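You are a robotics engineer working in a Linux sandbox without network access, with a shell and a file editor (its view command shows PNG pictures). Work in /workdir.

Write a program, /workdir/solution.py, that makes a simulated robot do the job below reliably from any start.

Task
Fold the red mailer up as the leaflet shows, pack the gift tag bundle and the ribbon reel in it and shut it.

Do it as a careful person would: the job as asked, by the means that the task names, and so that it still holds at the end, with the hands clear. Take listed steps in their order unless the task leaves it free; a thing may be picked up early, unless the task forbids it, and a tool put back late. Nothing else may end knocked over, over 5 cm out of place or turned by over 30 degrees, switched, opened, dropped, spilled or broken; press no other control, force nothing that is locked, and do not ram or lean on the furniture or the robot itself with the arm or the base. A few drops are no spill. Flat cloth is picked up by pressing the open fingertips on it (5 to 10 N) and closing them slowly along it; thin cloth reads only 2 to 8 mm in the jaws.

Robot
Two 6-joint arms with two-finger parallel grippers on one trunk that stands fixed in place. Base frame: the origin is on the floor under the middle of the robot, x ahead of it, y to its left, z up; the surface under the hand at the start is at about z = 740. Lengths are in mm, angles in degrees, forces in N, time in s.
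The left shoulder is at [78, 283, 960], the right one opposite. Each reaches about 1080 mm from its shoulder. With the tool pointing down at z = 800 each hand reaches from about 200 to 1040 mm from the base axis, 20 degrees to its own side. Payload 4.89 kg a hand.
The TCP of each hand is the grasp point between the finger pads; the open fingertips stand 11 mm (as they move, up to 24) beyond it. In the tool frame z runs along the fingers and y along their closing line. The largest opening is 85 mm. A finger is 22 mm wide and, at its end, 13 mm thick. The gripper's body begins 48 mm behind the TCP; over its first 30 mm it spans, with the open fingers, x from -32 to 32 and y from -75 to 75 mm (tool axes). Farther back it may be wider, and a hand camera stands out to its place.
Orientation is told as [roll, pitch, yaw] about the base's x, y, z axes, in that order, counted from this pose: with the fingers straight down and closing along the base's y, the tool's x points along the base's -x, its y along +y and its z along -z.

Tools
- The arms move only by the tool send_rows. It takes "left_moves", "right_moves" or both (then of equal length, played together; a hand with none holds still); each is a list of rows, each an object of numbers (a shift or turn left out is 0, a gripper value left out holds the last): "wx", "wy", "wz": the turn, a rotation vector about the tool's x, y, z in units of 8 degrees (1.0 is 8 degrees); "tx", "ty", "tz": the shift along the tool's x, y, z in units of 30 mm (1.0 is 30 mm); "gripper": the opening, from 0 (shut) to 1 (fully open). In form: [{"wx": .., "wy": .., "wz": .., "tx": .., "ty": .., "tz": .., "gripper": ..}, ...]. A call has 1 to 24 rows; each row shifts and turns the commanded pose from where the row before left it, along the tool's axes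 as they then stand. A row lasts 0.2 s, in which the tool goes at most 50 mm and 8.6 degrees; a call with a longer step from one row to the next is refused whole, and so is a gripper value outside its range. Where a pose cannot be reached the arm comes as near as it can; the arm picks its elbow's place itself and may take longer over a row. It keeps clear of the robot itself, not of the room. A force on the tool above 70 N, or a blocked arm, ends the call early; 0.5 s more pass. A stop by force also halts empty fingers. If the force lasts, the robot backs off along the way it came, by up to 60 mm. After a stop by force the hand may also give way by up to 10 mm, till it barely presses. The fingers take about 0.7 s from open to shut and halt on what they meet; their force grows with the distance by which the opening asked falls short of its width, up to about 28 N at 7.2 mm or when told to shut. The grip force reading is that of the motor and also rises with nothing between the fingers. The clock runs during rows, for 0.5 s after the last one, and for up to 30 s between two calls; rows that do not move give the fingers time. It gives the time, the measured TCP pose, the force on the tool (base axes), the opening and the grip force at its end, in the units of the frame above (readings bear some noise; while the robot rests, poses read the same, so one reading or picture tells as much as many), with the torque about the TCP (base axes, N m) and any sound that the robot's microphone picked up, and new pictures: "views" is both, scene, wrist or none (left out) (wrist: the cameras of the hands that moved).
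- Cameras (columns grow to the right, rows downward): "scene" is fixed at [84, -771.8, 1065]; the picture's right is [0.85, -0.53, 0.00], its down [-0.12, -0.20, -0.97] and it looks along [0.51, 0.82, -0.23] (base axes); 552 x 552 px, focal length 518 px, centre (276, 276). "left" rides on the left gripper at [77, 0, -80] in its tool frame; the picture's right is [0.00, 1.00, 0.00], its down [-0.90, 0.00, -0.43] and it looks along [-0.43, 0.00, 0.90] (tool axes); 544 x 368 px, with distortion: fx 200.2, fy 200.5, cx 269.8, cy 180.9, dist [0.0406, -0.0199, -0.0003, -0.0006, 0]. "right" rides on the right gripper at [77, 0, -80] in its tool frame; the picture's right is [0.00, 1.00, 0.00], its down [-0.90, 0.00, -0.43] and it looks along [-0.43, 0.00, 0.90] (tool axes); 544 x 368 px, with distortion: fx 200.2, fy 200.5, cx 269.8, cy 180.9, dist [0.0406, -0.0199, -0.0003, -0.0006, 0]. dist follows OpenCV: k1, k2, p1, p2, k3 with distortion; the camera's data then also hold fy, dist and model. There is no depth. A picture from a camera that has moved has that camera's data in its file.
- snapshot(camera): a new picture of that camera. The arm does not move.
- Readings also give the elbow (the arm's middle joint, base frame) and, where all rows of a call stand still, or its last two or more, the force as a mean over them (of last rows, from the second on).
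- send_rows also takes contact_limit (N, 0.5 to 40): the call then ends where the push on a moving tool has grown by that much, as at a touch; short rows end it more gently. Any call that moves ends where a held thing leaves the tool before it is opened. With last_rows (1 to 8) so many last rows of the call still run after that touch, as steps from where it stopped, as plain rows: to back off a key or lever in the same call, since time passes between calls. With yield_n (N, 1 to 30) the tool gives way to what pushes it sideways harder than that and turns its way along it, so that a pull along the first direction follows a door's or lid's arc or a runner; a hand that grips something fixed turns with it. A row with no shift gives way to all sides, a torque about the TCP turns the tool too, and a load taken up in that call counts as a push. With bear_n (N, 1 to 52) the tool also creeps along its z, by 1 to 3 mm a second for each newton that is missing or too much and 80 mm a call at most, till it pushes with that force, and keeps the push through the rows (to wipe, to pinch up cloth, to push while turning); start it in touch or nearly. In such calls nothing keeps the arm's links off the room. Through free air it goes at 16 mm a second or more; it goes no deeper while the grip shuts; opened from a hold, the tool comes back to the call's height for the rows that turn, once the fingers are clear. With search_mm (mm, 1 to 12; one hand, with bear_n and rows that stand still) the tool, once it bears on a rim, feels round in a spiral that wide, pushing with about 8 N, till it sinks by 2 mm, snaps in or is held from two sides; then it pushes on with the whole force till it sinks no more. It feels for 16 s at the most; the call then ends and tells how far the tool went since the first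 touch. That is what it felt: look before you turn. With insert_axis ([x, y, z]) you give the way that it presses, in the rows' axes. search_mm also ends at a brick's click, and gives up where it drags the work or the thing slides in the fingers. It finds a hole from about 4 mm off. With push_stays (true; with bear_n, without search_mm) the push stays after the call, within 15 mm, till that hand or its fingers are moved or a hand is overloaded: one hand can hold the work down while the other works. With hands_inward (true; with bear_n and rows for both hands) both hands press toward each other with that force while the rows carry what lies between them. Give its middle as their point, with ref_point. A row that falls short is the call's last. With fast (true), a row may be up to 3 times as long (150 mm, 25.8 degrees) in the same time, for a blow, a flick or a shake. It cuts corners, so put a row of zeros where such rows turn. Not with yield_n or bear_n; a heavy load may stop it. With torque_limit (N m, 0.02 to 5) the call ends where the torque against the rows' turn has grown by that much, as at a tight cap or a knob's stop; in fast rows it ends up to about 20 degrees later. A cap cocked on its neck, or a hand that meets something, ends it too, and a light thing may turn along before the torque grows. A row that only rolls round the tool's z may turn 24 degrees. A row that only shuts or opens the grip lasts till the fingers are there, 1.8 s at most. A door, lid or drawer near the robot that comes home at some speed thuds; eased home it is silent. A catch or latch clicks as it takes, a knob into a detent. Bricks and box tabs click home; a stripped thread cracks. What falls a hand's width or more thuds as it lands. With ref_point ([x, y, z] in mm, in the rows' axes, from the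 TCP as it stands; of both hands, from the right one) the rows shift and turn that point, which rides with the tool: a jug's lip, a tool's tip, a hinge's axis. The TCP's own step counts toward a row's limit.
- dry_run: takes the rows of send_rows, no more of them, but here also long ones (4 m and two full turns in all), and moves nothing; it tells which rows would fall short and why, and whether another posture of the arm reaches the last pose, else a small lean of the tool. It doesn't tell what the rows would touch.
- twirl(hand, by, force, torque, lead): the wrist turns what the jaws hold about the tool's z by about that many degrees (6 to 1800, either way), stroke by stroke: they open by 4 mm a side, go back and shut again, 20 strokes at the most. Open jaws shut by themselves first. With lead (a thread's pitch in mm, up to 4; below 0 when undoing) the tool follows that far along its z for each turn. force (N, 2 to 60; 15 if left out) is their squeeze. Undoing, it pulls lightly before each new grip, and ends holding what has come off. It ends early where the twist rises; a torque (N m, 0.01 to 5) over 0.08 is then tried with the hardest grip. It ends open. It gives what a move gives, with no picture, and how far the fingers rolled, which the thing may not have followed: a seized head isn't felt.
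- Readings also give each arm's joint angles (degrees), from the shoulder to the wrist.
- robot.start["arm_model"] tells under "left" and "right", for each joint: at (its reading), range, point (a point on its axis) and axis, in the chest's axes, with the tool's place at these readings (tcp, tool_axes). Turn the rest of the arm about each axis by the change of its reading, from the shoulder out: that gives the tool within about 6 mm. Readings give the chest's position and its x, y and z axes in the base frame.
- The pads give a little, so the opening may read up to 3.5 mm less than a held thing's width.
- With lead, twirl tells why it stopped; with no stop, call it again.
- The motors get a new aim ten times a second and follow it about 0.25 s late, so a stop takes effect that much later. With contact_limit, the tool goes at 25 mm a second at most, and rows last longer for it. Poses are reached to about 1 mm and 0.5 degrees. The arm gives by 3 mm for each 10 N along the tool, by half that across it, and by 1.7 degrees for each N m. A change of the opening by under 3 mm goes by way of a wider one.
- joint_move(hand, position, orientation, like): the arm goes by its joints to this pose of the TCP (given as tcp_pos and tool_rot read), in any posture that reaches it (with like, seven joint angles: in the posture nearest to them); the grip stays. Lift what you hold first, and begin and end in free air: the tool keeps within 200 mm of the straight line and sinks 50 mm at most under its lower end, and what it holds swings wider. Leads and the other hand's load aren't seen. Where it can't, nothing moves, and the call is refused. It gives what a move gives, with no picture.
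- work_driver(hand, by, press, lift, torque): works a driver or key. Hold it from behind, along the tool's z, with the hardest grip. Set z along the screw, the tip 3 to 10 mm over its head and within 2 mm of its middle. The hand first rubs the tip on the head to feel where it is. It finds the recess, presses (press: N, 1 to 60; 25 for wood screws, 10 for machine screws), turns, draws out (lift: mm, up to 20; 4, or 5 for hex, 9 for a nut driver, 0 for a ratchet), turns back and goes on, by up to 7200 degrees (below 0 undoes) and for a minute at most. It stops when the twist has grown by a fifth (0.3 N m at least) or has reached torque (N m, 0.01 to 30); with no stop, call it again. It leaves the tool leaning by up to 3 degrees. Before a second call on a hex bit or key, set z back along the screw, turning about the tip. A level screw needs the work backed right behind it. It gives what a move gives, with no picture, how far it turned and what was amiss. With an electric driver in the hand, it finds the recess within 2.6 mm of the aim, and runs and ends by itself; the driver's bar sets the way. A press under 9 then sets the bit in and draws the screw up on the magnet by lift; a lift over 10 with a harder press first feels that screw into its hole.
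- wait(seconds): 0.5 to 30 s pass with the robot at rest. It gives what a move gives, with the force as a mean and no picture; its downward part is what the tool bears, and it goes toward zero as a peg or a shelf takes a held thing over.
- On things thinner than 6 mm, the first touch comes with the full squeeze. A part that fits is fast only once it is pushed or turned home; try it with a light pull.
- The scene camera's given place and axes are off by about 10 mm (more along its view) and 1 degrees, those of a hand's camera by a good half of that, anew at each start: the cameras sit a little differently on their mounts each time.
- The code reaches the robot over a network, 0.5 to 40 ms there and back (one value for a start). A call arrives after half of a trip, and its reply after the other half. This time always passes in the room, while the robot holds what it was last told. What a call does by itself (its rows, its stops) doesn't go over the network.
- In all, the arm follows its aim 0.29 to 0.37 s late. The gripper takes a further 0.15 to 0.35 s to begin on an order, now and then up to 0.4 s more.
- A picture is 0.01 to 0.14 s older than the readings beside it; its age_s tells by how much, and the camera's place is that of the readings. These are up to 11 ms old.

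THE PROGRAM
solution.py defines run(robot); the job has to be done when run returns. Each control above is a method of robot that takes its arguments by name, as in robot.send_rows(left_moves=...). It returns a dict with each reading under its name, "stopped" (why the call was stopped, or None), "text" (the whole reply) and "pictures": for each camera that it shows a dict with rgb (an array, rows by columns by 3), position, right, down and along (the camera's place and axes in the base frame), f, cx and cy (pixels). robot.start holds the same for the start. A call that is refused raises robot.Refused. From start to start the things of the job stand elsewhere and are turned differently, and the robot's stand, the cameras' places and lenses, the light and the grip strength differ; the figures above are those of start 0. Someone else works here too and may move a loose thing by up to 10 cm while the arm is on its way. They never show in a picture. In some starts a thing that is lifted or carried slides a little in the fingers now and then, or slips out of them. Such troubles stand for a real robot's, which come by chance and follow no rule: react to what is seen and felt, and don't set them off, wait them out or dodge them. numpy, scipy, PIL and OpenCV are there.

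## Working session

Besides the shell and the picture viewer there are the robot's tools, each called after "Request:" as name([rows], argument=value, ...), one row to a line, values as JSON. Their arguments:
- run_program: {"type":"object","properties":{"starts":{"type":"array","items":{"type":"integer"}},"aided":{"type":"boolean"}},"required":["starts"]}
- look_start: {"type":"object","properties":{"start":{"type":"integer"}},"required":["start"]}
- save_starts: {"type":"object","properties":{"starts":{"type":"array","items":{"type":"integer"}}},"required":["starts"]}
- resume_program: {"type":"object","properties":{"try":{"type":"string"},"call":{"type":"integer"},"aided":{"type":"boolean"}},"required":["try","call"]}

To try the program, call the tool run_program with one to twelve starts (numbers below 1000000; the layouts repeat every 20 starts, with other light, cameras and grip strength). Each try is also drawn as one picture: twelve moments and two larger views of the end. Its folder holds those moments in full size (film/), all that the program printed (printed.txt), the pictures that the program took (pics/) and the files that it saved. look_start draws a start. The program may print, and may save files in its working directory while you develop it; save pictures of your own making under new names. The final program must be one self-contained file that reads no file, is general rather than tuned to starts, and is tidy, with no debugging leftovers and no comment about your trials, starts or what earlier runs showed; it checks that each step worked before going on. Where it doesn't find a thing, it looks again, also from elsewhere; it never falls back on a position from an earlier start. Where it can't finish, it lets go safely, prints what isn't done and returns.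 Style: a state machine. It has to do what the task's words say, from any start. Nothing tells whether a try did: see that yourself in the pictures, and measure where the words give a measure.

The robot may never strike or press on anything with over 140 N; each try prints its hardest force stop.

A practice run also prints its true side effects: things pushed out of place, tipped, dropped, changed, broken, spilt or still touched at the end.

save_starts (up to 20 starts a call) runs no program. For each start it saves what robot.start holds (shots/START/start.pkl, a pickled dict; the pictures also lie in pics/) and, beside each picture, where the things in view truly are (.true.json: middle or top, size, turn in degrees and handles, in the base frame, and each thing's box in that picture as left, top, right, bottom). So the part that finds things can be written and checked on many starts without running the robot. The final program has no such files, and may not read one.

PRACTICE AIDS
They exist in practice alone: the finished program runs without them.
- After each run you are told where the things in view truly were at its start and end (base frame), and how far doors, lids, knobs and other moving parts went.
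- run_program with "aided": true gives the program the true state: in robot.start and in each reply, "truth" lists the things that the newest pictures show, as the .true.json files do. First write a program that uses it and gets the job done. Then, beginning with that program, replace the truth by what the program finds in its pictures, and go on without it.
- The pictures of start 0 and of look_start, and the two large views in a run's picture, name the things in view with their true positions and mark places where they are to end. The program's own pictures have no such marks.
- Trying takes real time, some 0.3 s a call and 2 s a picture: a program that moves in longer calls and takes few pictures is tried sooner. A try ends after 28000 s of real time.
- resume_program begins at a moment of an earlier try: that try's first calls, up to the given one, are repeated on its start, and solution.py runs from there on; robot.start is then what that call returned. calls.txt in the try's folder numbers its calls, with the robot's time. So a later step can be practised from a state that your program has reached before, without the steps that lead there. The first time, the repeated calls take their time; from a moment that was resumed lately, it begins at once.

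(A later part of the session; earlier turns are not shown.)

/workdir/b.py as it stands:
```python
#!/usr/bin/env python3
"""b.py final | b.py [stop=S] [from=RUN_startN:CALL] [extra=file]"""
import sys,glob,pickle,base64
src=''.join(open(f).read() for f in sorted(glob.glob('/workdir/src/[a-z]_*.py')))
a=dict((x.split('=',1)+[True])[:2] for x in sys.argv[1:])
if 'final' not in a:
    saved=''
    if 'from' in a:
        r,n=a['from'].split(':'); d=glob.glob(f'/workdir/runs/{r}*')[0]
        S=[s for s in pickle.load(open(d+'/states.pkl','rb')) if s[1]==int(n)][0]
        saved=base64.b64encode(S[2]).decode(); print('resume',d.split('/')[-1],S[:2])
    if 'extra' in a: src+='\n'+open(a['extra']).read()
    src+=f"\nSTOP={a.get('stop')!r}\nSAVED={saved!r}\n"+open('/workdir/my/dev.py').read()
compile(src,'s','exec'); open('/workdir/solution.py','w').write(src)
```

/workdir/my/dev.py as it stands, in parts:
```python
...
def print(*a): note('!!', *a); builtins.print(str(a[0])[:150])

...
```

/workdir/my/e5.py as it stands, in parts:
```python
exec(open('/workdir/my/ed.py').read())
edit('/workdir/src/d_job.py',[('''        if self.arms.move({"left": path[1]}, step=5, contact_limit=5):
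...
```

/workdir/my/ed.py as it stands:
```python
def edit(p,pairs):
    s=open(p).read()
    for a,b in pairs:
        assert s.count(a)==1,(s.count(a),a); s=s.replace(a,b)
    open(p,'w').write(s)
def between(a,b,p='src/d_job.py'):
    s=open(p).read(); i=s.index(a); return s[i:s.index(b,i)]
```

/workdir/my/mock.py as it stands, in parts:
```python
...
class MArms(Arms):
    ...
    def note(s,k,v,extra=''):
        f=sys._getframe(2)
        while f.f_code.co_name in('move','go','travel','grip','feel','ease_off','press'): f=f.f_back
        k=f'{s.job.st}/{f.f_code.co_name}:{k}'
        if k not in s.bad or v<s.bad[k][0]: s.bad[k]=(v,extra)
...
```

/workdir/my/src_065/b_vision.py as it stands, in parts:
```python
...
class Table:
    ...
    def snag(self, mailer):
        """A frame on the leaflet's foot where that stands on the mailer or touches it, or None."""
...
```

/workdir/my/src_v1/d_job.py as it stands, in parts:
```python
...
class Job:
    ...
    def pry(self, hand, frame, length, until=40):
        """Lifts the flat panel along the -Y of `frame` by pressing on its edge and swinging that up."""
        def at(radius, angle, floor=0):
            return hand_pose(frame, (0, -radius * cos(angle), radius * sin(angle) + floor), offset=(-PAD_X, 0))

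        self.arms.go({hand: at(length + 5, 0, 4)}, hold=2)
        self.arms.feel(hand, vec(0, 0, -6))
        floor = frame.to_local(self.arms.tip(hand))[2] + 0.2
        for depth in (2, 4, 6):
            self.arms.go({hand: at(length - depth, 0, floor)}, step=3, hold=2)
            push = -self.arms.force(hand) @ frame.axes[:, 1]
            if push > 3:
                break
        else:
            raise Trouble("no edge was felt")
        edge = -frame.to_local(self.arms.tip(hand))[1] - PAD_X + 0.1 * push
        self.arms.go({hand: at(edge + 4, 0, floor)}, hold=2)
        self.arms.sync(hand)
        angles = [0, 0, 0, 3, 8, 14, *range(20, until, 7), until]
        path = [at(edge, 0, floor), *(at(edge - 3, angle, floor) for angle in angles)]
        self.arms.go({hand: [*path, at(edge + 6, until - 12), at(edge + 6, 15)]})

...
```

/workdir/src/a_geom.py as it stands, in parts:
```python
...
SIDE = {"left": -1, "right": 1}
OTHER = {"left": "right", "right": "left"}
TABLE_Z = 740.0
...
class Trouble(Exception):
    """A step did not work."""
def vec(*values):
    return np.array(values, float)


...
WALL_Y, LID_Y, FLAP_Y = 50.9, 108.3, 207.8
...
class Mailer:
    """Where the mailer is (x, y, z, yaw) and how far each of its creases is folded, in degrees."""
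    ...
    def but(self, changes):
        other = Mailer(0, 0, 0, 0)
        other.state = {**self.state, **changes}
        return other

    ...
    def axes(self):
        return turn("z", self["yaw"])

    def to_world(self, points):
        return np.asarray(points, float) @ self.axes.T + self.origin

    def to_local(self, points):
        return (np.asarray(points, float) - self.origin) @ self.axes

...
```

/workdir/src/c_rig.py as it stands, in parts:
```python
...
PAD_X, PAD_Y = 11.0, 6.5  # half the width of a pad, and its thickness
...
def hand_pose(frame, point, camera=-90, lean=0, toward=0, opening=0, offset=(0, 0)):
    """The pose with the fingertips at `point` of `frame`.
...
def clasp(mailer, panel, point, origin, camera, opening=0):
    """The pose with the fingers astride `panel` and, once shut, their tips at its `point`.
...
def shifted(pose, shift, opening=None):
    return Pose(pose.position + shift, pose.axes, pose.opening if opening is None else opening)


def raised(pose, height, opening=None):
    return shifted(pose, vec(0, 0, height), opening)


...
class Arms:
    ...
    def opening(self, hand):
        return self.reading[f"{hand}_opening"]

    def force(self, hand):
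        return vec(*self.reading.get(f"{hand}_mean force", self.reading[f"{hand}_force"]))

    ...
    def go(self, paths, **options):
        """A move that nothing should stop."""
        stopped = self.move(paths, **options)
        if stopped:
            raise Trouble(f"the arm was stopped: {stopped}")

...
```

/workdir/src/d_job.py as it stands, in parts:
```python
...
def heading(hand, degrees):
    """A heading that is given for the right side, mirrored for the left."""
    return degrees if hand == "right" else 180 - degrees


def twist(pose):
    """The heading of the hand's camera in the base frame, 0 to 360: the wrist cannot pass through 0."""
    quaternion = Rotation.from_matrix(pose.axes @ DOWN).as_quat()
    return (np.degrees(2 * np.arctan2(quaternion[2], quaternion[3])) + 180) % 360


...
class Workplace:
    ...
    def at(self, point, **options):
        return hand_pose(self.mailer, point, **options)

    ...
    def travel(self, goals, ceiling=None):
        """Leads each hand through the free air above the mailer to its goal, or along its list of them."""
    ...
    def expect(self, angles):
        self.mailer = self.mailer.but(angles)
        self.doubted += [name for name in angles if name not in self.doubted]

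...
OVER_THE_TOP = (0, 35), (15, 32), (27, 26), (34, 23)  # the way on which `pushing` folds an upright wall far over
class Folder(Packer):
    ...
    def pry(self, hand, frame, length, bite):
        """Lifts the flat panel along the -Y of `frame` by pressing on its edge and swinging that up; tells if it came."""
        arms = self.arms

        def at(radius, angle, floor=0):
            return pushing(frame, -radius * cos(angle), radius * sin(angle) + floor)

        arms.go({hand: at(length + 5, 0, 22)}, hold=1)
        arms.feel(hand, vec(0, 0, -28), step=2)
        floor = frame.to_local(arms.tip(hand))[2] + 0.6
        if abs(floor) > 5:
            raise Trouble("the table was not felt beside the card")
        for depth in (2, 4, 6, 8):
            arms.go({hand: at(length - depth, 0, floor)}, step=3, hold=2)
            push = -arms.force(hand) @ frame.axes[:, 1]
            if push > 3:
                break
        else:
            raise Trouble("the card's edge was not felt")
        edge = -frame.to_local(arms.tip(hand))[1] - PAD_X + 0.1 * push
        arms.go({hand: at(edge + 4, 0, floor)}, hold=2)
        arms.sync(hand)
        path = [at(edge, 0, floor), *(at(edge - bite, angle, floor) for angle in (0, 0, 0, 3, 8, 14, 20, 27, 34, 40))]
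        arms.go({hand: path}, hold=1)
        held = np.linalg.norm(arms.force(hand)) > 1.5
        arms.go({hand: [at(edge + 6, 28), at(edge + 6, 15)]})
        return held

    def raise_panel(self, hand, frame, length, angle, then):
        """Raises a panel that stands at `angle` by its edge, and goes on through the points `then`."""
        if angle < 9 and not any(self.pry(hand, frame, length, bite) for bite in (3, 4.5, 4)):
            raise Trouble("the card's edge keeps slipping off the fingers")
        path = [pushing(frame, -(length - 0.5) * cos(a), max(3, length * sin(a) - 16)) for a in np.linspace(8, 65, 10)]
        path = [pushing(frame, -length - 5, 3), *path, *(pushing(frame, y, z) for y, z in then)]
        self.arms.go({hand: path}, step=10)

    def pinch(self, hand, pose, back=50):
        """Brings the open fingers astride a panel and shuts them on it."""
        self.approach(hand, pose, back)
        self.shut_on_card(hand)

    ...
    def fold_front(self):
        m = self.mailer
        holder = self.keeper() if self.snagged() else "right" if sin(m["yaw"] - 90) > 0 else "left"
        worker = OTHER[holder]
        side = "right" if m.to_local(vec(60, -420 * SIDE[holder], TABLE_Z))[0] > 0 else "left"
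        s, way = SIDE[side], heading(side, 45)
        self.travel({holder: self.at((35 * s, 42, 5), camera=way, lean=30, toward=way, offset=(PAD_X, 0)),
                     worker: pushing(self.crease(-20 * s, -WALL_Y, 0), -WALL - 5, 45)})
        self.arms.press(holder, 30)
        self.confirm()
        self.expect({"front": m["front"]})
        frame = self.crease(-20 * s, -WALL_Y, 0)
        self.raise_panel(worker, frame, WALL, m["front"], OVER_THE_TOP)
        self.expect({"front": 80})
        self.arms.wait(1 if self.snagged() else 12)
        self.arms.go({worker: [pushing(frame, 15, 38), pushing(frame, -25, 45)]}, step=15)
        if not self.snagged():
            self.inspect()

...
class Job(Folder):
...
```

```bash
cd /workdir && awk '{if (match($0,/^#[0-9]+/)) n=substr($0,2,RLENGTH-1)+0} n>=12 && n<=50' runs/068_start5/log.txt | cut -c1-170; echo; awk '{if (match($0,/^#[0-9]+/)) n=substr($0,2,RLENGTH-1)+0} n>=22 && n<=85' runs/068_start105/log.txt | cut -c1-170; for s in 145 165 85 25 45 65 125 140 80 100; do grep -E "shut_on_card|table" runs/068_start$s/log.txt | head -3 | cut -c1-130 | tr '\n' '|'; echo; done
```

```text
#13 20s travel<fold_front L(-15,-128,45.9)o0 R(28,34,11.0)o0 M[525, -94, 741, -88, 0]
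#14 22s press<fold_front R(29,34,6.5)o0 F(2.0,-4.0,22.4)
#15 0s views<confirm M[527, -94, 741, -88, 0]
   locate #16 moved 7.1 share 1.00 0.00 err(-1.6,-0.1,0.1) 
#17 24s pry<raise_panel L(-19,-126,22.9)o0
#18 27s feel<pry L(-19,-128,-0.3)o0 STOP M[529, -94, 741, -89, 0]
#19 29s pry<raise_panel L(-17,-120,0.6)o0
#20 30s pry<raise_panel L(-17,-119,-0.2)o0 F(0.2,-2.1,0.0)
#21 31s pry<raise_panel L(-18,-119,-0.2)o0 F(-0.4,-6.3,0.1)
#22 32s pry<raise_panel L(-17,-124,0.1)o0 M[531, -94, 741, -90, 0]
#23 35s pry<raise_panel L(-15,-106,33.2)o0
#24 36s pry<raise_panel L(-14,-126,16.1)o0
#25 37s pry<raise_panel L(-14,-130,22.0)o0 F(-1.3,1.1,-0.2)
#26 40s feel<pry L(-13,-131,-0.1)o0 STOP
#27 42s pry<raise_panel L(-14,-123,0.8)o0
#28 43s pry<raise_panel L(-14,-120,0.3)o0
#29 44s pry<raise_panel L(-14,-120,0.5)o0 F(-0.5,-2.4,0.1)
#30 46s pry<raise_panel L(-14,-119,0.3)o0 F(0.6,-6.7,2.1)
#31 47s pry<raise_panel L(-13,-123,0.5)o0
#32 50s pry<raise_panel L(-15,-109,32.0)o0 F(-0.3,-11.1,6.1) front=34 M[532, -92, 741, -91, 0]
#33 51s pry<raise_panel L(-14,-124,15.0)o0 F(-0.3,1.4,0.2) front=12
#34 56s raise_panel<fold_front L(-19,-34,23.2)o0
#35 57s wait<fold_front L(-19,-34,23.2)o0 R(30,32,6.4)o0 F(3.4,1.1,29.4)
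#36 59s fold_front L(-15,-94,44.5)o0
== free_mailer at call 36
#37 63s travel<approach L(-24,-61,56.0)o35
   locate #39 moved 9.1 share 0.99 0.05 err(-1.7,-0.2,0.9) front:80/12
#40 65s approach<pinch L(-11,-52,9.1)o35 front=4
#41 67s grip<shut_on_card L(-11,-53,7.4)o0 front=9
!! free_mailer: the card is not between the fingers
== recover at call 41
#42 68s ease_off<withdraw R(31,29,14.8)o0
#43 71s withdraw<recover L(-34,-56,244.6)o0 M[532, -95, 742, -90, 0]
#44 74s withdraw<recover R(48,50,245.2)o0 M[533, -97, 742, -89, 0]
#45 79s travel<overview L(-290,-34,331.1)o85 R(89,-46,331.8)o85 M[534, -100, 742, -88, 0]
#48 81s travel<overview L(-269,95,328.7)o85 R(71,83,328.8)o85 M[535, -102, 741, -88, 0] LEAF[860, -124, 873, -77, 0]
   locate #50 moved 15.9 share 0.99 0.04 err(-0.7,2.6,0.3) 
   find bundle [453. 212.] -117 err [-1. -3.] -3
   find reel [ 396. -355.] -90 err [5. 1.] False

#22 32s pry<raise_panel L(-16,-123,-0.2)o0
#23 35s pry<raise_panel L(-16,-106,32.4)o0 F(-0.6,0.0,1.4) M[532, -93, 741, -90, 0]
#24 36s pry<raise_panel L(-16,-125,15.8)o0
#25 40s raise_panel<fold_front L(-18,-33,23.2)o0
#26 42s wait<fold_front L(-18,-33,23.4)o0 R(31,29,6.3)o0 F(5.2,0.8,31.2)
#27 43s fold_front L(-16,-91,45.4)o0
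== free_mailer at call 27
#28 48s travel<approach L(-24,-60,56.5)o35
   locate #30 moved 8.5 share 0.98 0.05 err(0.7,0.9,-0.1) front:80/2
#31 50s approach<pinch L(-11,-50,8.3)o35
#32 51s grip<shut_on_card L(-10,-50,7.5)o0
!! free_mailer: the card is not between the fingers
== recover at call 32
#33 53s ease_off<withdraw R(31,27,13.8)o0 front=2
#34 56s withdraw<recover L(-35,-51,245.4)o0 M[532, -95, 741, -89, 0]
#35 59s withdraw<recover R(48,47,247.3)o0 M[533, -97, 742, -89, 0]
#36 64s travel<overview L(-291,-32,328.9)o85 R(89,-48,331.0)o85 M[534, -100, 742, -88, 0]
#39 66s travel<overview L(-271,96,328.5)o85 R(70,81,328.8)o85 M[535, -102, 742, -88, 0] LEAF[858, -126, 873, -78, 0]
   locate #41 moved 13.6 share 0.99 0.05 err(-0.7,2.3,0.5) 
   find bundle [453. 212.] -117 err [-1. -3.] -3
   find reel [ 393. -355.] -90 err [2. 0.] False
#42 74s travel<inspect L(-119,98,133.0)o85 R(118,-6,130.9)o85 M[537, -108, 741, -86, 0]
   locate #44 moved 9.9 share 0.99 0.07 err(0.2,0.4,0.3) 
== fold_front at call 44
#45 80s travel<fold_front L(-24,-125,44.6)o0 R(26,34,10.4)o0 M[539, -112, 741, -85, 0]
#46 81s press<fold_front R(26,34,6.5)o0 F(0.7,-3.7,22.7)
   locate #48 moved 4.1 share 1.00 0.01 err(-1.3,-0.1,0.3) 
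#49 83s pry<raise_panel L(-20,-126,22.6)o0
#50 86s feel<pry L(-17,-127,-0.3)o0 STOP
#51 88s pry<raise_panel L(-18,-119,0.7)o0 F(0.5,-2.4,0.4) M[541, -111, 741, -86, 0]
#52 89s pry<raise_panel L(-19,-119,0.5)o0 F(0.4,-7.0,0.3)
#53 90s pry<raise_panel L(-18,-122,1.1)o0
#54 93s pry<raise_panel L(-16,-107,33.0)o0 F(0.9,-4.4,0.6) front=39
#55 94s pry<raise_panel L(-16,-124,15.0)o0 front=14
#56 99s raise_panel<fold_front L(-18,-34,23.3)o0 F(1.3,-6.2,3.6) RFE=-7 front=143 LFE=-7 M[543, -110, 741, -87, 0]
#57 100s wait<fold_front L(-18,-33,23.0)o0 F(0.2,-4.4,3.1) R(26,34,6.5)o0 F(0.4,0.8,30.2) RFE=-11 LFE=-11
#58 102s fold_front L(-16,-92,45.2)o0 F(0.0,0.1,-1.4) RFE=-0 front=77 LFE=-0
== free_mailer at call 58
#59 106s travel<approach L(-25,-60,54.1)o35
   locate #61 moved 7.8 share 1.00 0.01 err(0.7,1.0,0.1) 
#62 108s approach<pinch L(-9,-51,9.5)o35
#63 110s grip<shut_on_card L(-9,-51,8.1)o2 F(-0.0,-1.4,0.0) front=86
#64 112s ease_off<travel R(28,30,14.5)o0 M[545, -110, 741, -87, 0]
#65 117s travel<free_mailer R(-11,194,10.6)o0 LEAF[864, -130, 873, -79, 0]
#66 118s travel<free_mailer R(-11,194,10.6)o0
#67 119s free_mailer L(-8,-52,8.0)o2 M[534, -111, 741, -87, 0] LEAF[853, -131, 873, -79, 0]
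#68 121s free_mailer L(-7,-52,8.2)o2 F(-0.7,5.3,0.0) flap=3 M[523, -110, 742, -86, 1] LEAF[850, -131, 873, -79, 0]
#69 123s free_mailer L(-7,-51,8.1)o2 F(-0.7,5.3,0.1) front=85 M[511, -111, 742, -86, 1]
#70 124s free_mailer L(-6,-52,7.9)o2 F(-0.8,7.2,0.0) M[500, -112, 742, -86, 1]
#71 126s free_mailer L(-6,-51,7.1)o2 M[485, -115, 742, -87, 0] LEAF[857, -131, 873, -81, 0]
#72 128s free_mailer L(-6,-52,7.5)o2 flap=1 M[473, -116, 742, -87, 1]
#73 129s free_mailer L(-6,-51,7.3)o2 M[460, -118, 742, -87, 1]
#74 130s free_mailer L(-6,-51,7.3)o2
#75 131s grip<let_go L(-6,-51,8.4)o35 front=77
#76 132s let_go<free_mailer L(-23,-53,54.9)o35
#77 137s travel<overview L(-307,46,331.1)o85 R(73,29,330.8)o85
#80 140s travel<overview L(-278,177,328.8)o85 R(61,157,329.3)o85
   locate #82 moved 4.1 share 0.99 0.03 err(0.9,2.6,0.3) 
   find reel [ 393. -355.] -90 err [2. 0.] False
   find bundle [453. 212.] -117 err [-1. -3.] -3
#83 145s calibrate<free_mailer L(-127,49,158.4)o85 R(123,38,161.2)o85
   table 294.0 [[794.0, -352.0], [730.0, 64.0]] err(0.6,0.9,0.6)  {'left': array([ 1.1, -1.9, -6. ,  0.2, -0. ,  0.2]), 'right': a|#31 53s grip<shut_on_card L(-13,-52,8.0)o2 F(0.0,-1.9,0.6) front=86|   table 294.0 [[816.0, -344.0], [724.0, 40.0]] err(-0.4,0.8,0.1)  {'left': array([ 2.3, -1.9, -6. ,  0.3, -0.2,  0.6]), 'right': |
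   table 294.0 [[793.0, -348.0], [729.0, 68.0]] err(0.7,0.8,0.6)  {'left': array([ 5. , -1.7, -2.8, -0.1,  0.4, -0.5]), 'right': a|#40 67s grip<shut_on_card L(-11,-51,6.8)o2 F(1.1,4.0,-0.1) front=85|   table 294.0 [[824.0, -336.0], [708.0, 68.0]] err(-1.1,0.3,0.3)  {'left': array([ 6.6, -2.5, -2.1, -0.1,  0.1,  0.1]), 'right': |
   table 298.0 [[791.0, -348.0], [731.0, 64.0]] err(0.7,0.3,0.6)  {'left': array([ 1.2, -1.5, -1.8,  0.3,  0.3, -0.9]), 'right': a|#40 66s grip<shut_on_card L(-10,-52,8.2)o2 F(0.1,-1.8,0.2) front=86|   table 294.0 [[825.0, -344.0], [710.0, 60.0]] err(0.6,0.7,-0.1)  {'left': array([ 2.9, -0. , -1.6,  0.6,  0.1, -0.5]), 'right': |
   table 294.0 [[792.0, -352.0], [729.0, 64.0]] err(0.7,-0.2,0.5)  {'left': array([-4.3,  0.8,  1.4,  0.1,  0.3, -0.7]), 'right': |#40 69s grip<shut_on_card L(-9,-52,8.3)o2 F(1.6,4.5,0.1) front=85 M[531, -91, 741, -90, 0]|   table 294.0 [[823.0, -336.0], [705.0, 64.0]] err(0.5,0.6,-0.0)  {'left': array([-2.5,  1.7,  1.3,  0.3,  0.1, -0.3]), 'right': |
   table 294.0 [[792.0, -352.0], [729.0, 68.0]] err(0.8,0.4,0.5)  {'left': array([-0.7,  4.8, -1.5, -0.3,  0.1,  0. ]), 'right': a|#39 64s grip<shut_on_card L(-11,-51,7.0)o2 F(1.5,4.7,-0.1) front=85 M[530, -92, 741, -90, 0]|   table 298.0 [[822.0, -340.0], [709.0, 64.0]] err(-0.2,0.0,-0.1)  {'left': array([ 0.7,  4.4, -1.1, -0.3, -0.2,  0.5]), 'right':|
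   table 294.0 [[792.0, -348.0], [732.0, 48.0]] err(0.7,-0.2,0.6)  {'left': array([-0.2, -5.3,  7. , -0.3, -0. , -0.5]), 'right': |#32 52s grip<shut_on_card L(-11,-52,6.8)o2 front=86|   table 294.0 [[822.0, -340.0], [709.0, 60.0]] err(-0.5,-0.1,0.6)  {'left': array([ 1.3, -5.3,  7.4, -0.3, -0.3,  0. ]), 'right':|
   table 294.0 [[790.0, -352.0], [731.0, 52.0]] err(1.4,-0.4,0.2)  {'left': array([ 3.8,  2.5, -0.3, -0.2,  0.7, -0.6]), 'right': |#39 65s grip<shut_on_card L(-11,-51,6.6)o2 front=86|   table 294.0 [[821.0, -344.0], [708.0, 60.0]] err(0.7,-0.1,-0.1)  {'left': array([ 5.2,  2.1,  0.6, -0.1,  0.4, -0.2]), 'right':|
   table 442.0 [[871.0, -148.0], [929.0, 260.0]] err(-0.8,0.5,0.2)  {'left': array([-5.5,  2.4, 16.4, -0.3,  0. ,  0.4]), 'right':|#51 92s grip<shut_on_card R(11,-51,6.4)o2 F(-0.5,-1.1,0.6) front=86|   table 442.0 [[864.0, -148.0], [930.0, 264.0]] err(-0.8,-0.2,0.4)  {'left': array([-5.3,  2.6, 15.9, -0.4,  0. ,  0.4]), 'right'|
   table 442.0 [[869.0, -152.0], [928.0, 256.0]] err(0.3,0.1,0.1)  {'left': array([-0. , -3.6, -5.7, -0.1, -0.1, -0.3]), 'right': |#57 103s grip<shut_on_card R(10,-51,7.2)o2 F(-1.9,2.0,-0.2) front=86|   table 442.0 [[864.0, -152.0], [923.0, 244.0]] err(0.4,-0.3,-0.0)  {'left': array([-0.2, -4.1, -6.2, -0.2, -0.1, -0.3]), 'right'|
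   table 446.0 [[872.0, -148.0], [928.0, 260.0]] err(0.6,0.6,0.3)  {'left': array([ 4.5,  0.4,  0.8, -0.1, -0.3, -0.5]), 'right': |#56 103s grip<shut_on_card R(11,-51,6.3)o2 F(-0.9,3.8,-0.2) front=85|   table 446.0 [[864.0, -148.0], [929.0, 260.0]] err(0.7,0.5,0.1)  {'left': array([ 3.9,  0.3,  0.4, -0.2, -0.2, -0.5]), 'right': |
```

```bash
cd /workdir && cat > my/t35.py <<'E'
import re,glob,collections,numpy as np
rows=[]
for f in sorted(glob.glob('runs/06[1-8]*/log.txt')):
    L=[l for l in open(f).read().split('\n')]
    state=None;k=0;ang={}
    for i,l in enumerate(L):
        if l.startswith('=='): state=l[3:].split(' at')[0];k=0
        m=re.match(r'#\d+ \d+s pry<raise_panel ([LR])\((-?\d+),(-?\d+),([-\d.]+)\)o\d+(?: F\(([-\d.,]+)\))?',l)
        if m and 26<float(m[4])<42:
            F=np.array(eval(m[5])) if m[5] else np.zeros(3)
            key={'fold_front':'front','raise_wing':'RW','roll_side left':'LI','roll_side right':'RI'}[state]
            a=re.search(key+r'=(-?\d+)',l); b=re.search(key+r'=(-?\d+)',L[i+1])
            push=-F[1] if key=='front' else abs(F[0])
            nxt='again' if 'pry<' in L[i+2] else 'on'
            rows.append((key,k,round(push,1),round(float(np.linalg.norm(F)),1),a and int(a[1]),b and int(b[1]),nxt,f.split('/')[1])); k+=1
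for key in ('front','RW','RI','LI'):
    for k in range(3):
        R=[r for r in rows if r[0]==key and r[1]==k]
        if R: print(key,k,len(R),'again',sum(r[6]=='again' for r in R),'push of "on":',np.percentile([r[2] for r in R if r[6]=='on'] or [0],[0,5,25,50,100]))
print([r for r in rows if r[6]=='on' and r[2]<2.6])
print([r[:6] for r in rows if r[6]=='again' and (r[4] or r[5])])
E
python3 my/t35.py
cat > my/x3.py <<'E'
def free_mailer(self):
    arms, m, foot = self.arms, self.mailer.but({"front": 86}), self.table.snag(self.mailer)
    keeper = self.keeper()
    puller, way = OTHER[keeper], -foot.axes[:, 1]
    s = 1 if m.to_local(vec(60, -420 * SIDE[puller], TABLE_Z))[0] > 0 else -1
    stop = hand_pose(foot, (110, -2, 11), lean=20, toward=heading(keeper, 0), offset=(-PAD_X, 0))
    self.travel({keeper: [raised(stop, 35), stop]})
    self.expect({"front": self.mailer["front"]})
    self.pinch(puller, min((clasp(m, "front", (10 * s, -WALL_Y - 7), -90 + 20 * s, camera, 35) for camera in (1, -1)),
                           key=lambda pose: abs(twist(pose) - 180)))
    for i in range(16):
        pull = -arms.force(puller) @ way
        arms.go({puller: shifted(arms.aim[puller], np.clip(0.4 * (48 - pull), -2, 12) * way)}, step=4, hold=3)
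        note('  ', arms.force(keeper))
        if arms.opening(puller) > 22: break
    raise Halt
Job.free_mailer = free_mailer
E
./b.py from=066_start145:63 extra=my/x3.py
```

```text
front 0 57 again 16 push of "on": [0.  4.4 5.8 6.7 9.7]
front 1 16 again 0 push of "on": [ 1.6   2.5   4.9   9.75 13.7 ]
RW 0 43 again 0 push of "on": [2.4  3.12 4.5  5.3  9.2 ]
RI 0 43 again 0 push of "on": [2.4 2.7 4.1 5.  8.7]
LI 0 43 again 0 push of "on": [2.   2.32 3.3  4.2  7.  ]
[('LI', 0, np.float64(2.3), 2.4, 17, 4, 'on', '061_start68'), ('LI', 0, np.float64(2.5), 2.7, 31, 11, 'on', '061_start92'), ('RI', 0, np.float64(2.5), 3.3, 30, 11, 'on', '063_start116'), ('LI', 0, np.float64(2.0), 2.5, 29, 10, 'on', '064_start106'), ('LI', 0, np.float64(2.0), 2.4, 20, 6, 'on', '064_start107'), ('RI', 0, np.float64(2.4), 3.1, 23, 7, 'on', '066_start137'), ('RW', 0, np.float64(2.4), 2.6, 45, 18, 'on', '066_start165'), ('front', 0, np.float64(-0.0), 1.5, None, None, 'on', '068_start105'), ('front', 1, np.float64(1.6), 1.7, 45, 18, 'on', '068_start125')]
[('front', 0, np.float64(-0.0), 0.0, 3, None), ('front', 0, np.float64(-0.0), 0.0, 4, None), ('front', 0, np.float64(-0.0), 0.0, 11, None), ('front', 0, np.float64(-0.0), 0.0, 10, None), ('front', 0, np.float64(-0.0), 0.0, 4, None)]
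resume 066_start145 ('free_mailer', 63)
```

Request:
resume_program(try="066_start145", call=63, aided=true)

```text
start 145: the program ran to its end; ended at 165 s after 22 calls; force stops 0; side effects: gift mailer front is still touched; picture: runs/069_start145/film.png
truly, at the start (base frame, mm): red mailer middle [516.0, -96.0, 741.0], turned -88.0 degrees; gift tag bundle middle [454.0, 215.0, 748.0], turned -24.0 degrees; red mailer inside top [520.0, -96.0, 742.0], turned -88.0 degrees; ribbon reel middle [391.0, -355.0, 749.0], turned 78.0 degrees; red mailer left inner wall middle [509.0, 74.0, 741.0], turned to 0.3 degrees (shut 90.0, open 0.0); red mailer left wall top middle [510.0, 44.0, 741.0], turned to 0.2 degrees (shut 90.0, open 0.0); red mailer left outer wall middle [511.0, 13.0, 741.0], turned to -0.6 degrees (shut 90.0, open 0.0); red mailer left back ear middle [589.0, 7.0, 742.0], turned to -0.0 degrees (shut 90.0, open 0.0); red mailer right lid wing middle [678.0, -183.0, 742.0], turned to -0.0 degrees (shut 90.0, open 0.0); red mailer right inner wall middle [523.0, -267.0, 741.0], turned to 0.0 degrees (shut 90.0, open 0.0); red mailer right back ear middle [598.0, -194.0, 741.0], turned to 0.4 degrees (shut 90.0, open 0.0); mailer leaflet middle [849.0, -128.0, 873.0], turned -82.0 degrees; red mailer left front ear middle [434.0, 1.0, 742.0], turned to -0.0 degrees (shut 90.0, open 0.0); red mailer right wall top middle [521.0, -236.0, 741.0], turned to 0.0 degrees (shut 90.0, open 0.0); red mailer left lid wing middle [671.0, 4.0, 742.0], turned to -0.0 degrees (shut 90.0, open 0.0); red mailer right outer wall middle [520.0, -206.0, 741.0], turned to 0.3 degrees (shut 90.0, open 0.0)
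truly, at the end (base frame, mm): red mailer middle [379.0, -158.0, 742.0], turned -76.0 degrees; gift tag bundle middle [454.0, 215.0, 748.0], turned -24.0 degrees; red mailer inside top [383.0, -157.0, 743.0], turned -76.0 degrees; ribbon reel middle [435.0, -399.0, 749.0], turned -156.0 degrees; red mailer front wall middle [327.0, -171.0, 770.0], turned to 85.6 degrees (shut 90.0, open 0.0); red mailer left front ear middle [303.0, -74.0, 770.0], turned to -0.5 degrees (shut 90.0, open 0.0); red mailer left outer wall middle [353.0, -52.0, 743.0], turned to -0.8 degrees (shut 90.0, open 0.0); red mailer right front ear middle [351.0, -269.0, 767.0], turned to -0.5 degrees (shut 90.0, open 0.0); red mailer back wall middle [456.0, -139.0, 742.0], turned to -0.1 degrees (shut 90.0, open 0.0); red mailer left wall top middle [345.0, -22.0, 743.0], turned to 0.1 degrees (shut 90.0, open 0.0); red mailer right outer wall middle [405.0, -264.0, 741.0], turned to 0.7 degrees (shut 90.0, open 0.0); red mailer left back ear middle [430.0, -42.0, 743.0], turned to 0.0 degrees (shut 90.0, open 0.0); red mailer left inner wall middle [338.0, 7.0, 743.0], turned to 0.2 degrees (shut 90.0, open 0.0); red mailer right wall top middle [412.0, -294.0, 741.0], turned to 0.2 degrees (shut 90.0, open 0.0); mailer leaflet middle [737.0, -51.0, 873.0], turned -41.0 degrees; red mailer right back ear middle [478.0, -237.0, 741.0], turned to 0.9 degrees (shut 90.0, open 0.0)
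truly, parts that move: red mailer left inner wall turns from 90 (shut) to 0 (open) degrees: 0.3 at the start, 0.2 to 0.3 on the way, 0.2 at the end; red mailer left wall top turns from 90 (shut) to 0 (open) degrees: 0.2 at the start, 0.1 to 0.2 on the way, 0.1 at the end; red mailer left outer wall turns from 90 (shut) to 0 (open) degrees: -0.6 at the start, -0.8 to -0 on the way, -0.8 at the end; red mailer left back ear turns from 90 (shut) to 0 (open) degrees: -0 at the start, -0 to -0 on the way, 0 at the end; red mailer right lid wing turns from 90 (shut) to 0 (open) degrees: -0 at the start, -0 to 0.6 on the way, 0.6 at the end; red mailer right inner wall turns from 90 (shut) to 0 (open) degrees: 0 at the start, 0 to 0.1 on the way, 0.1 at the end; red mailer right back ear turns from 90 (shut) to 0 (open) degrees: 0.4 at the start, 0.4 to 0.9 on the way, 0.9 at the end; red mailer left front ear turns from 90 (shut) to 0 (open) degrees: -0 at the start, -0.5 to -0 on the way, -0.5 at the end
```

```bash
cd /workdir && cut -c1-160 runs/069_start145/log.txt
```

```text
== free_mailer at call 63
#64 126s travel<free_mailer R(130,184,8.7)o0
#65 130s travel<approach L(-26,-55,53.7)o35
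   locate #67 moved 2.0 share 1.00 0.05 err(2.6,-0.2,0.8) 
#68 133s approach<pinch L(-5,-51,7.8)o35
#69 134s grip<shut_on_card L(-5,-52,6.7)o2 front=86
#70 136s free_mailer L(-5,-51,7.2)o2 M[539, -130, 741, -76, 0] LEAF[845, -108, 873, -76, 0]
   [0.3 0.3 0.2]
#71 138s free_mailer L(-5,-52,9.0)o2 F(5.0,11.1,-0.3) front=84 lid=2 M[532, -131, 742, -75, 1] LEAF[837, -105, 873, -75, 0]
   [-9.4  0.8  4.5]
#72 140s free_mailer L(-5,-54,10.7)o4 F(12.0,24.6,-0.3) front=80 M[525, -132, 744, -74, 1] LEAF[830, -102, 873, -74, 0]
   [-22.9   2.6   9.1]
#73 142s free_mailer L(-5,-55,11.6)o6 F(14.4,29.9,-0.2) front=76 M[521, -132, 745, -74, 1] LEAF[827, -100, 873, -73, 0]
   [-29.1   3.7  11.5]
#74 144s free_mailer L(-5,-57,11.8)o10 F(18.4,34.5,-0.6) front=73 M[519, -133, 745, -73, 1] LEAF[824, -99, 873, -73, 0]
   [-34.    4.2  12.8]
#75 145s free_mailer L(-6,-51,7.7)o2 F(9.5,19.7,-0.5) front=85 M[497, -137, 742, -75, 1] LEAF[819, -93, 873, -65, 0]
   [-19.8   1.7   9.3]
#76 147s free_mailer L(-6,-52,9.2)o2 F(1.3,5.9,0.0) M[487, -139, 742, -76, 1] LEAF[813, -90, 873, -63, 0]
   [-6.  -1.2  6. ]
#77 149s free_mailer L(-7,-52,8.9)o2 F(1.0,5.4,1.2) M[474, -142, 742, -76, 1] LEAF[808, -87, 873, -60, 0]
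   [-5.2 -1.5  5.7]
#78 151s free_mailer L(-8,-52,9.3)o2 F(1.3,5.9,1.4) M[463, -144, 742, -76, 1] LEAF[803, -84, 873, -59, 0]
   [-5.3 -1.4  5.5]
#79 153s free_mailer L(-9,-51,9.1)o2 F(0.8,3.2,1.7) M[450, -147, 742, -76, 0] LEAF[801, -83, 873, -58, 0]
   [-2.9 -1.4  4.1]
#80 155s free_mailer L(-8,-52,8.9)o2 F(0.5,3.9,1.7) M[438, -149, 742, -77, 0] LEAF[792, -79, 873, -54, 0]
   [-3.4 -0.9  4.3]
#81 157s free_mailer L(-8,-51,9.0)o2 F(0.8,3.6,2.7) M[426, -151, 742, -77, 1] LEAF[782, -72, 873, -51, 0]
   [-2.8 -1.2  3.1]
#82 159s free_mailer L(-8,-52,8.4)o2 F(0.7,3.9,2.5) M[413, -153, 742, -77, 1] LEAF[771, -66, 873, -48, 0]
   [-2.5 -1.2  3.1]
#83 161s free_mailer L(-9,-51,7.9)o2 F(0.5,2.4,2.5) M[401, -153, 742, -76, 1] LEAF[759, -59, 873, -46, 0]
   [-1.4 -0.7  2. ]
#84 163s free_mailer L(-9,-51,8.1)o2 F(0.5,2.6,0.8) M[390, -156, 742, -76, 1] LEAF[748, -55, 873, -43, 0]
   [-1.6 -1.1  2.5]
#85 165s free_mailer L(-9,-51,7.9)o2 F(0.6,2.4,2.1) M[379, -158, 742, -76, 1] LEAF[737, -51, 873, -41, 0]
   [-1.4 -0.9  1.8]
TRUE front=86
```

```bash
cd /workdir && python3 - <<'E'
exec(open('my/ed.py').read())
edit('src/d_job.py',[
('''        """Lifts the flat panel along the -Y of `frame` by pressing on its edge and swinging that up; tells if it came."""
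''','''        """Lifts the flat panel along the -Y of `frame` by pressing on its edge and swinging that up.

        Returns how far from the frame's origin the edge was felt, or None if it slipped off the fingers."""
'''),
('''        arms.go({hand: path}, hold=1)
        held = np.linalg.norm(arms.force(hand)) > 1.5
        arms.go({hand: [at(edge + 6, 28), at(edge + 6, 15)]})
        return held
''','''        arms.go({hand: path}, hold=3)
        held = -arms.force(hand) @ frame.axes[:, 1] > 1.2
        arms.go({hand: [at(edge + 6, 28), at(edge + 6, 15)]})
        return edge if held else None
'''),
('''    def raise_panel(self, hand, frame, length, angle, then):''','''    def raise_panel(self, hand, frame, length, angle, then, bites=(3, 4.5, 4)):'''),
('''        if angle < 9 and not any(self.pry(hand, frame, length, bite) for bite in (3, 4.5, 4)):
            raise Trouble("the card's edge keeps slipping off the fingers")
''','''        if angle < 9:
            edge = next(filter(None, (self.pry(hand, frame, length, bite) for bite in bites)), None)
            if not edge:
                raise Trouble("the card's edge keeps slipping off the fingers")
            frame = Mailer(*frame.to_world((0, length - edge, 0)), frame["yaw"])
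'''),
('''m["front"], OVER_THE_TOP)''','''m["front"], OVER_THE_TOP, (4.5, 4, 5))'''),
])
E
./b.py
```

```text
(no output)
```

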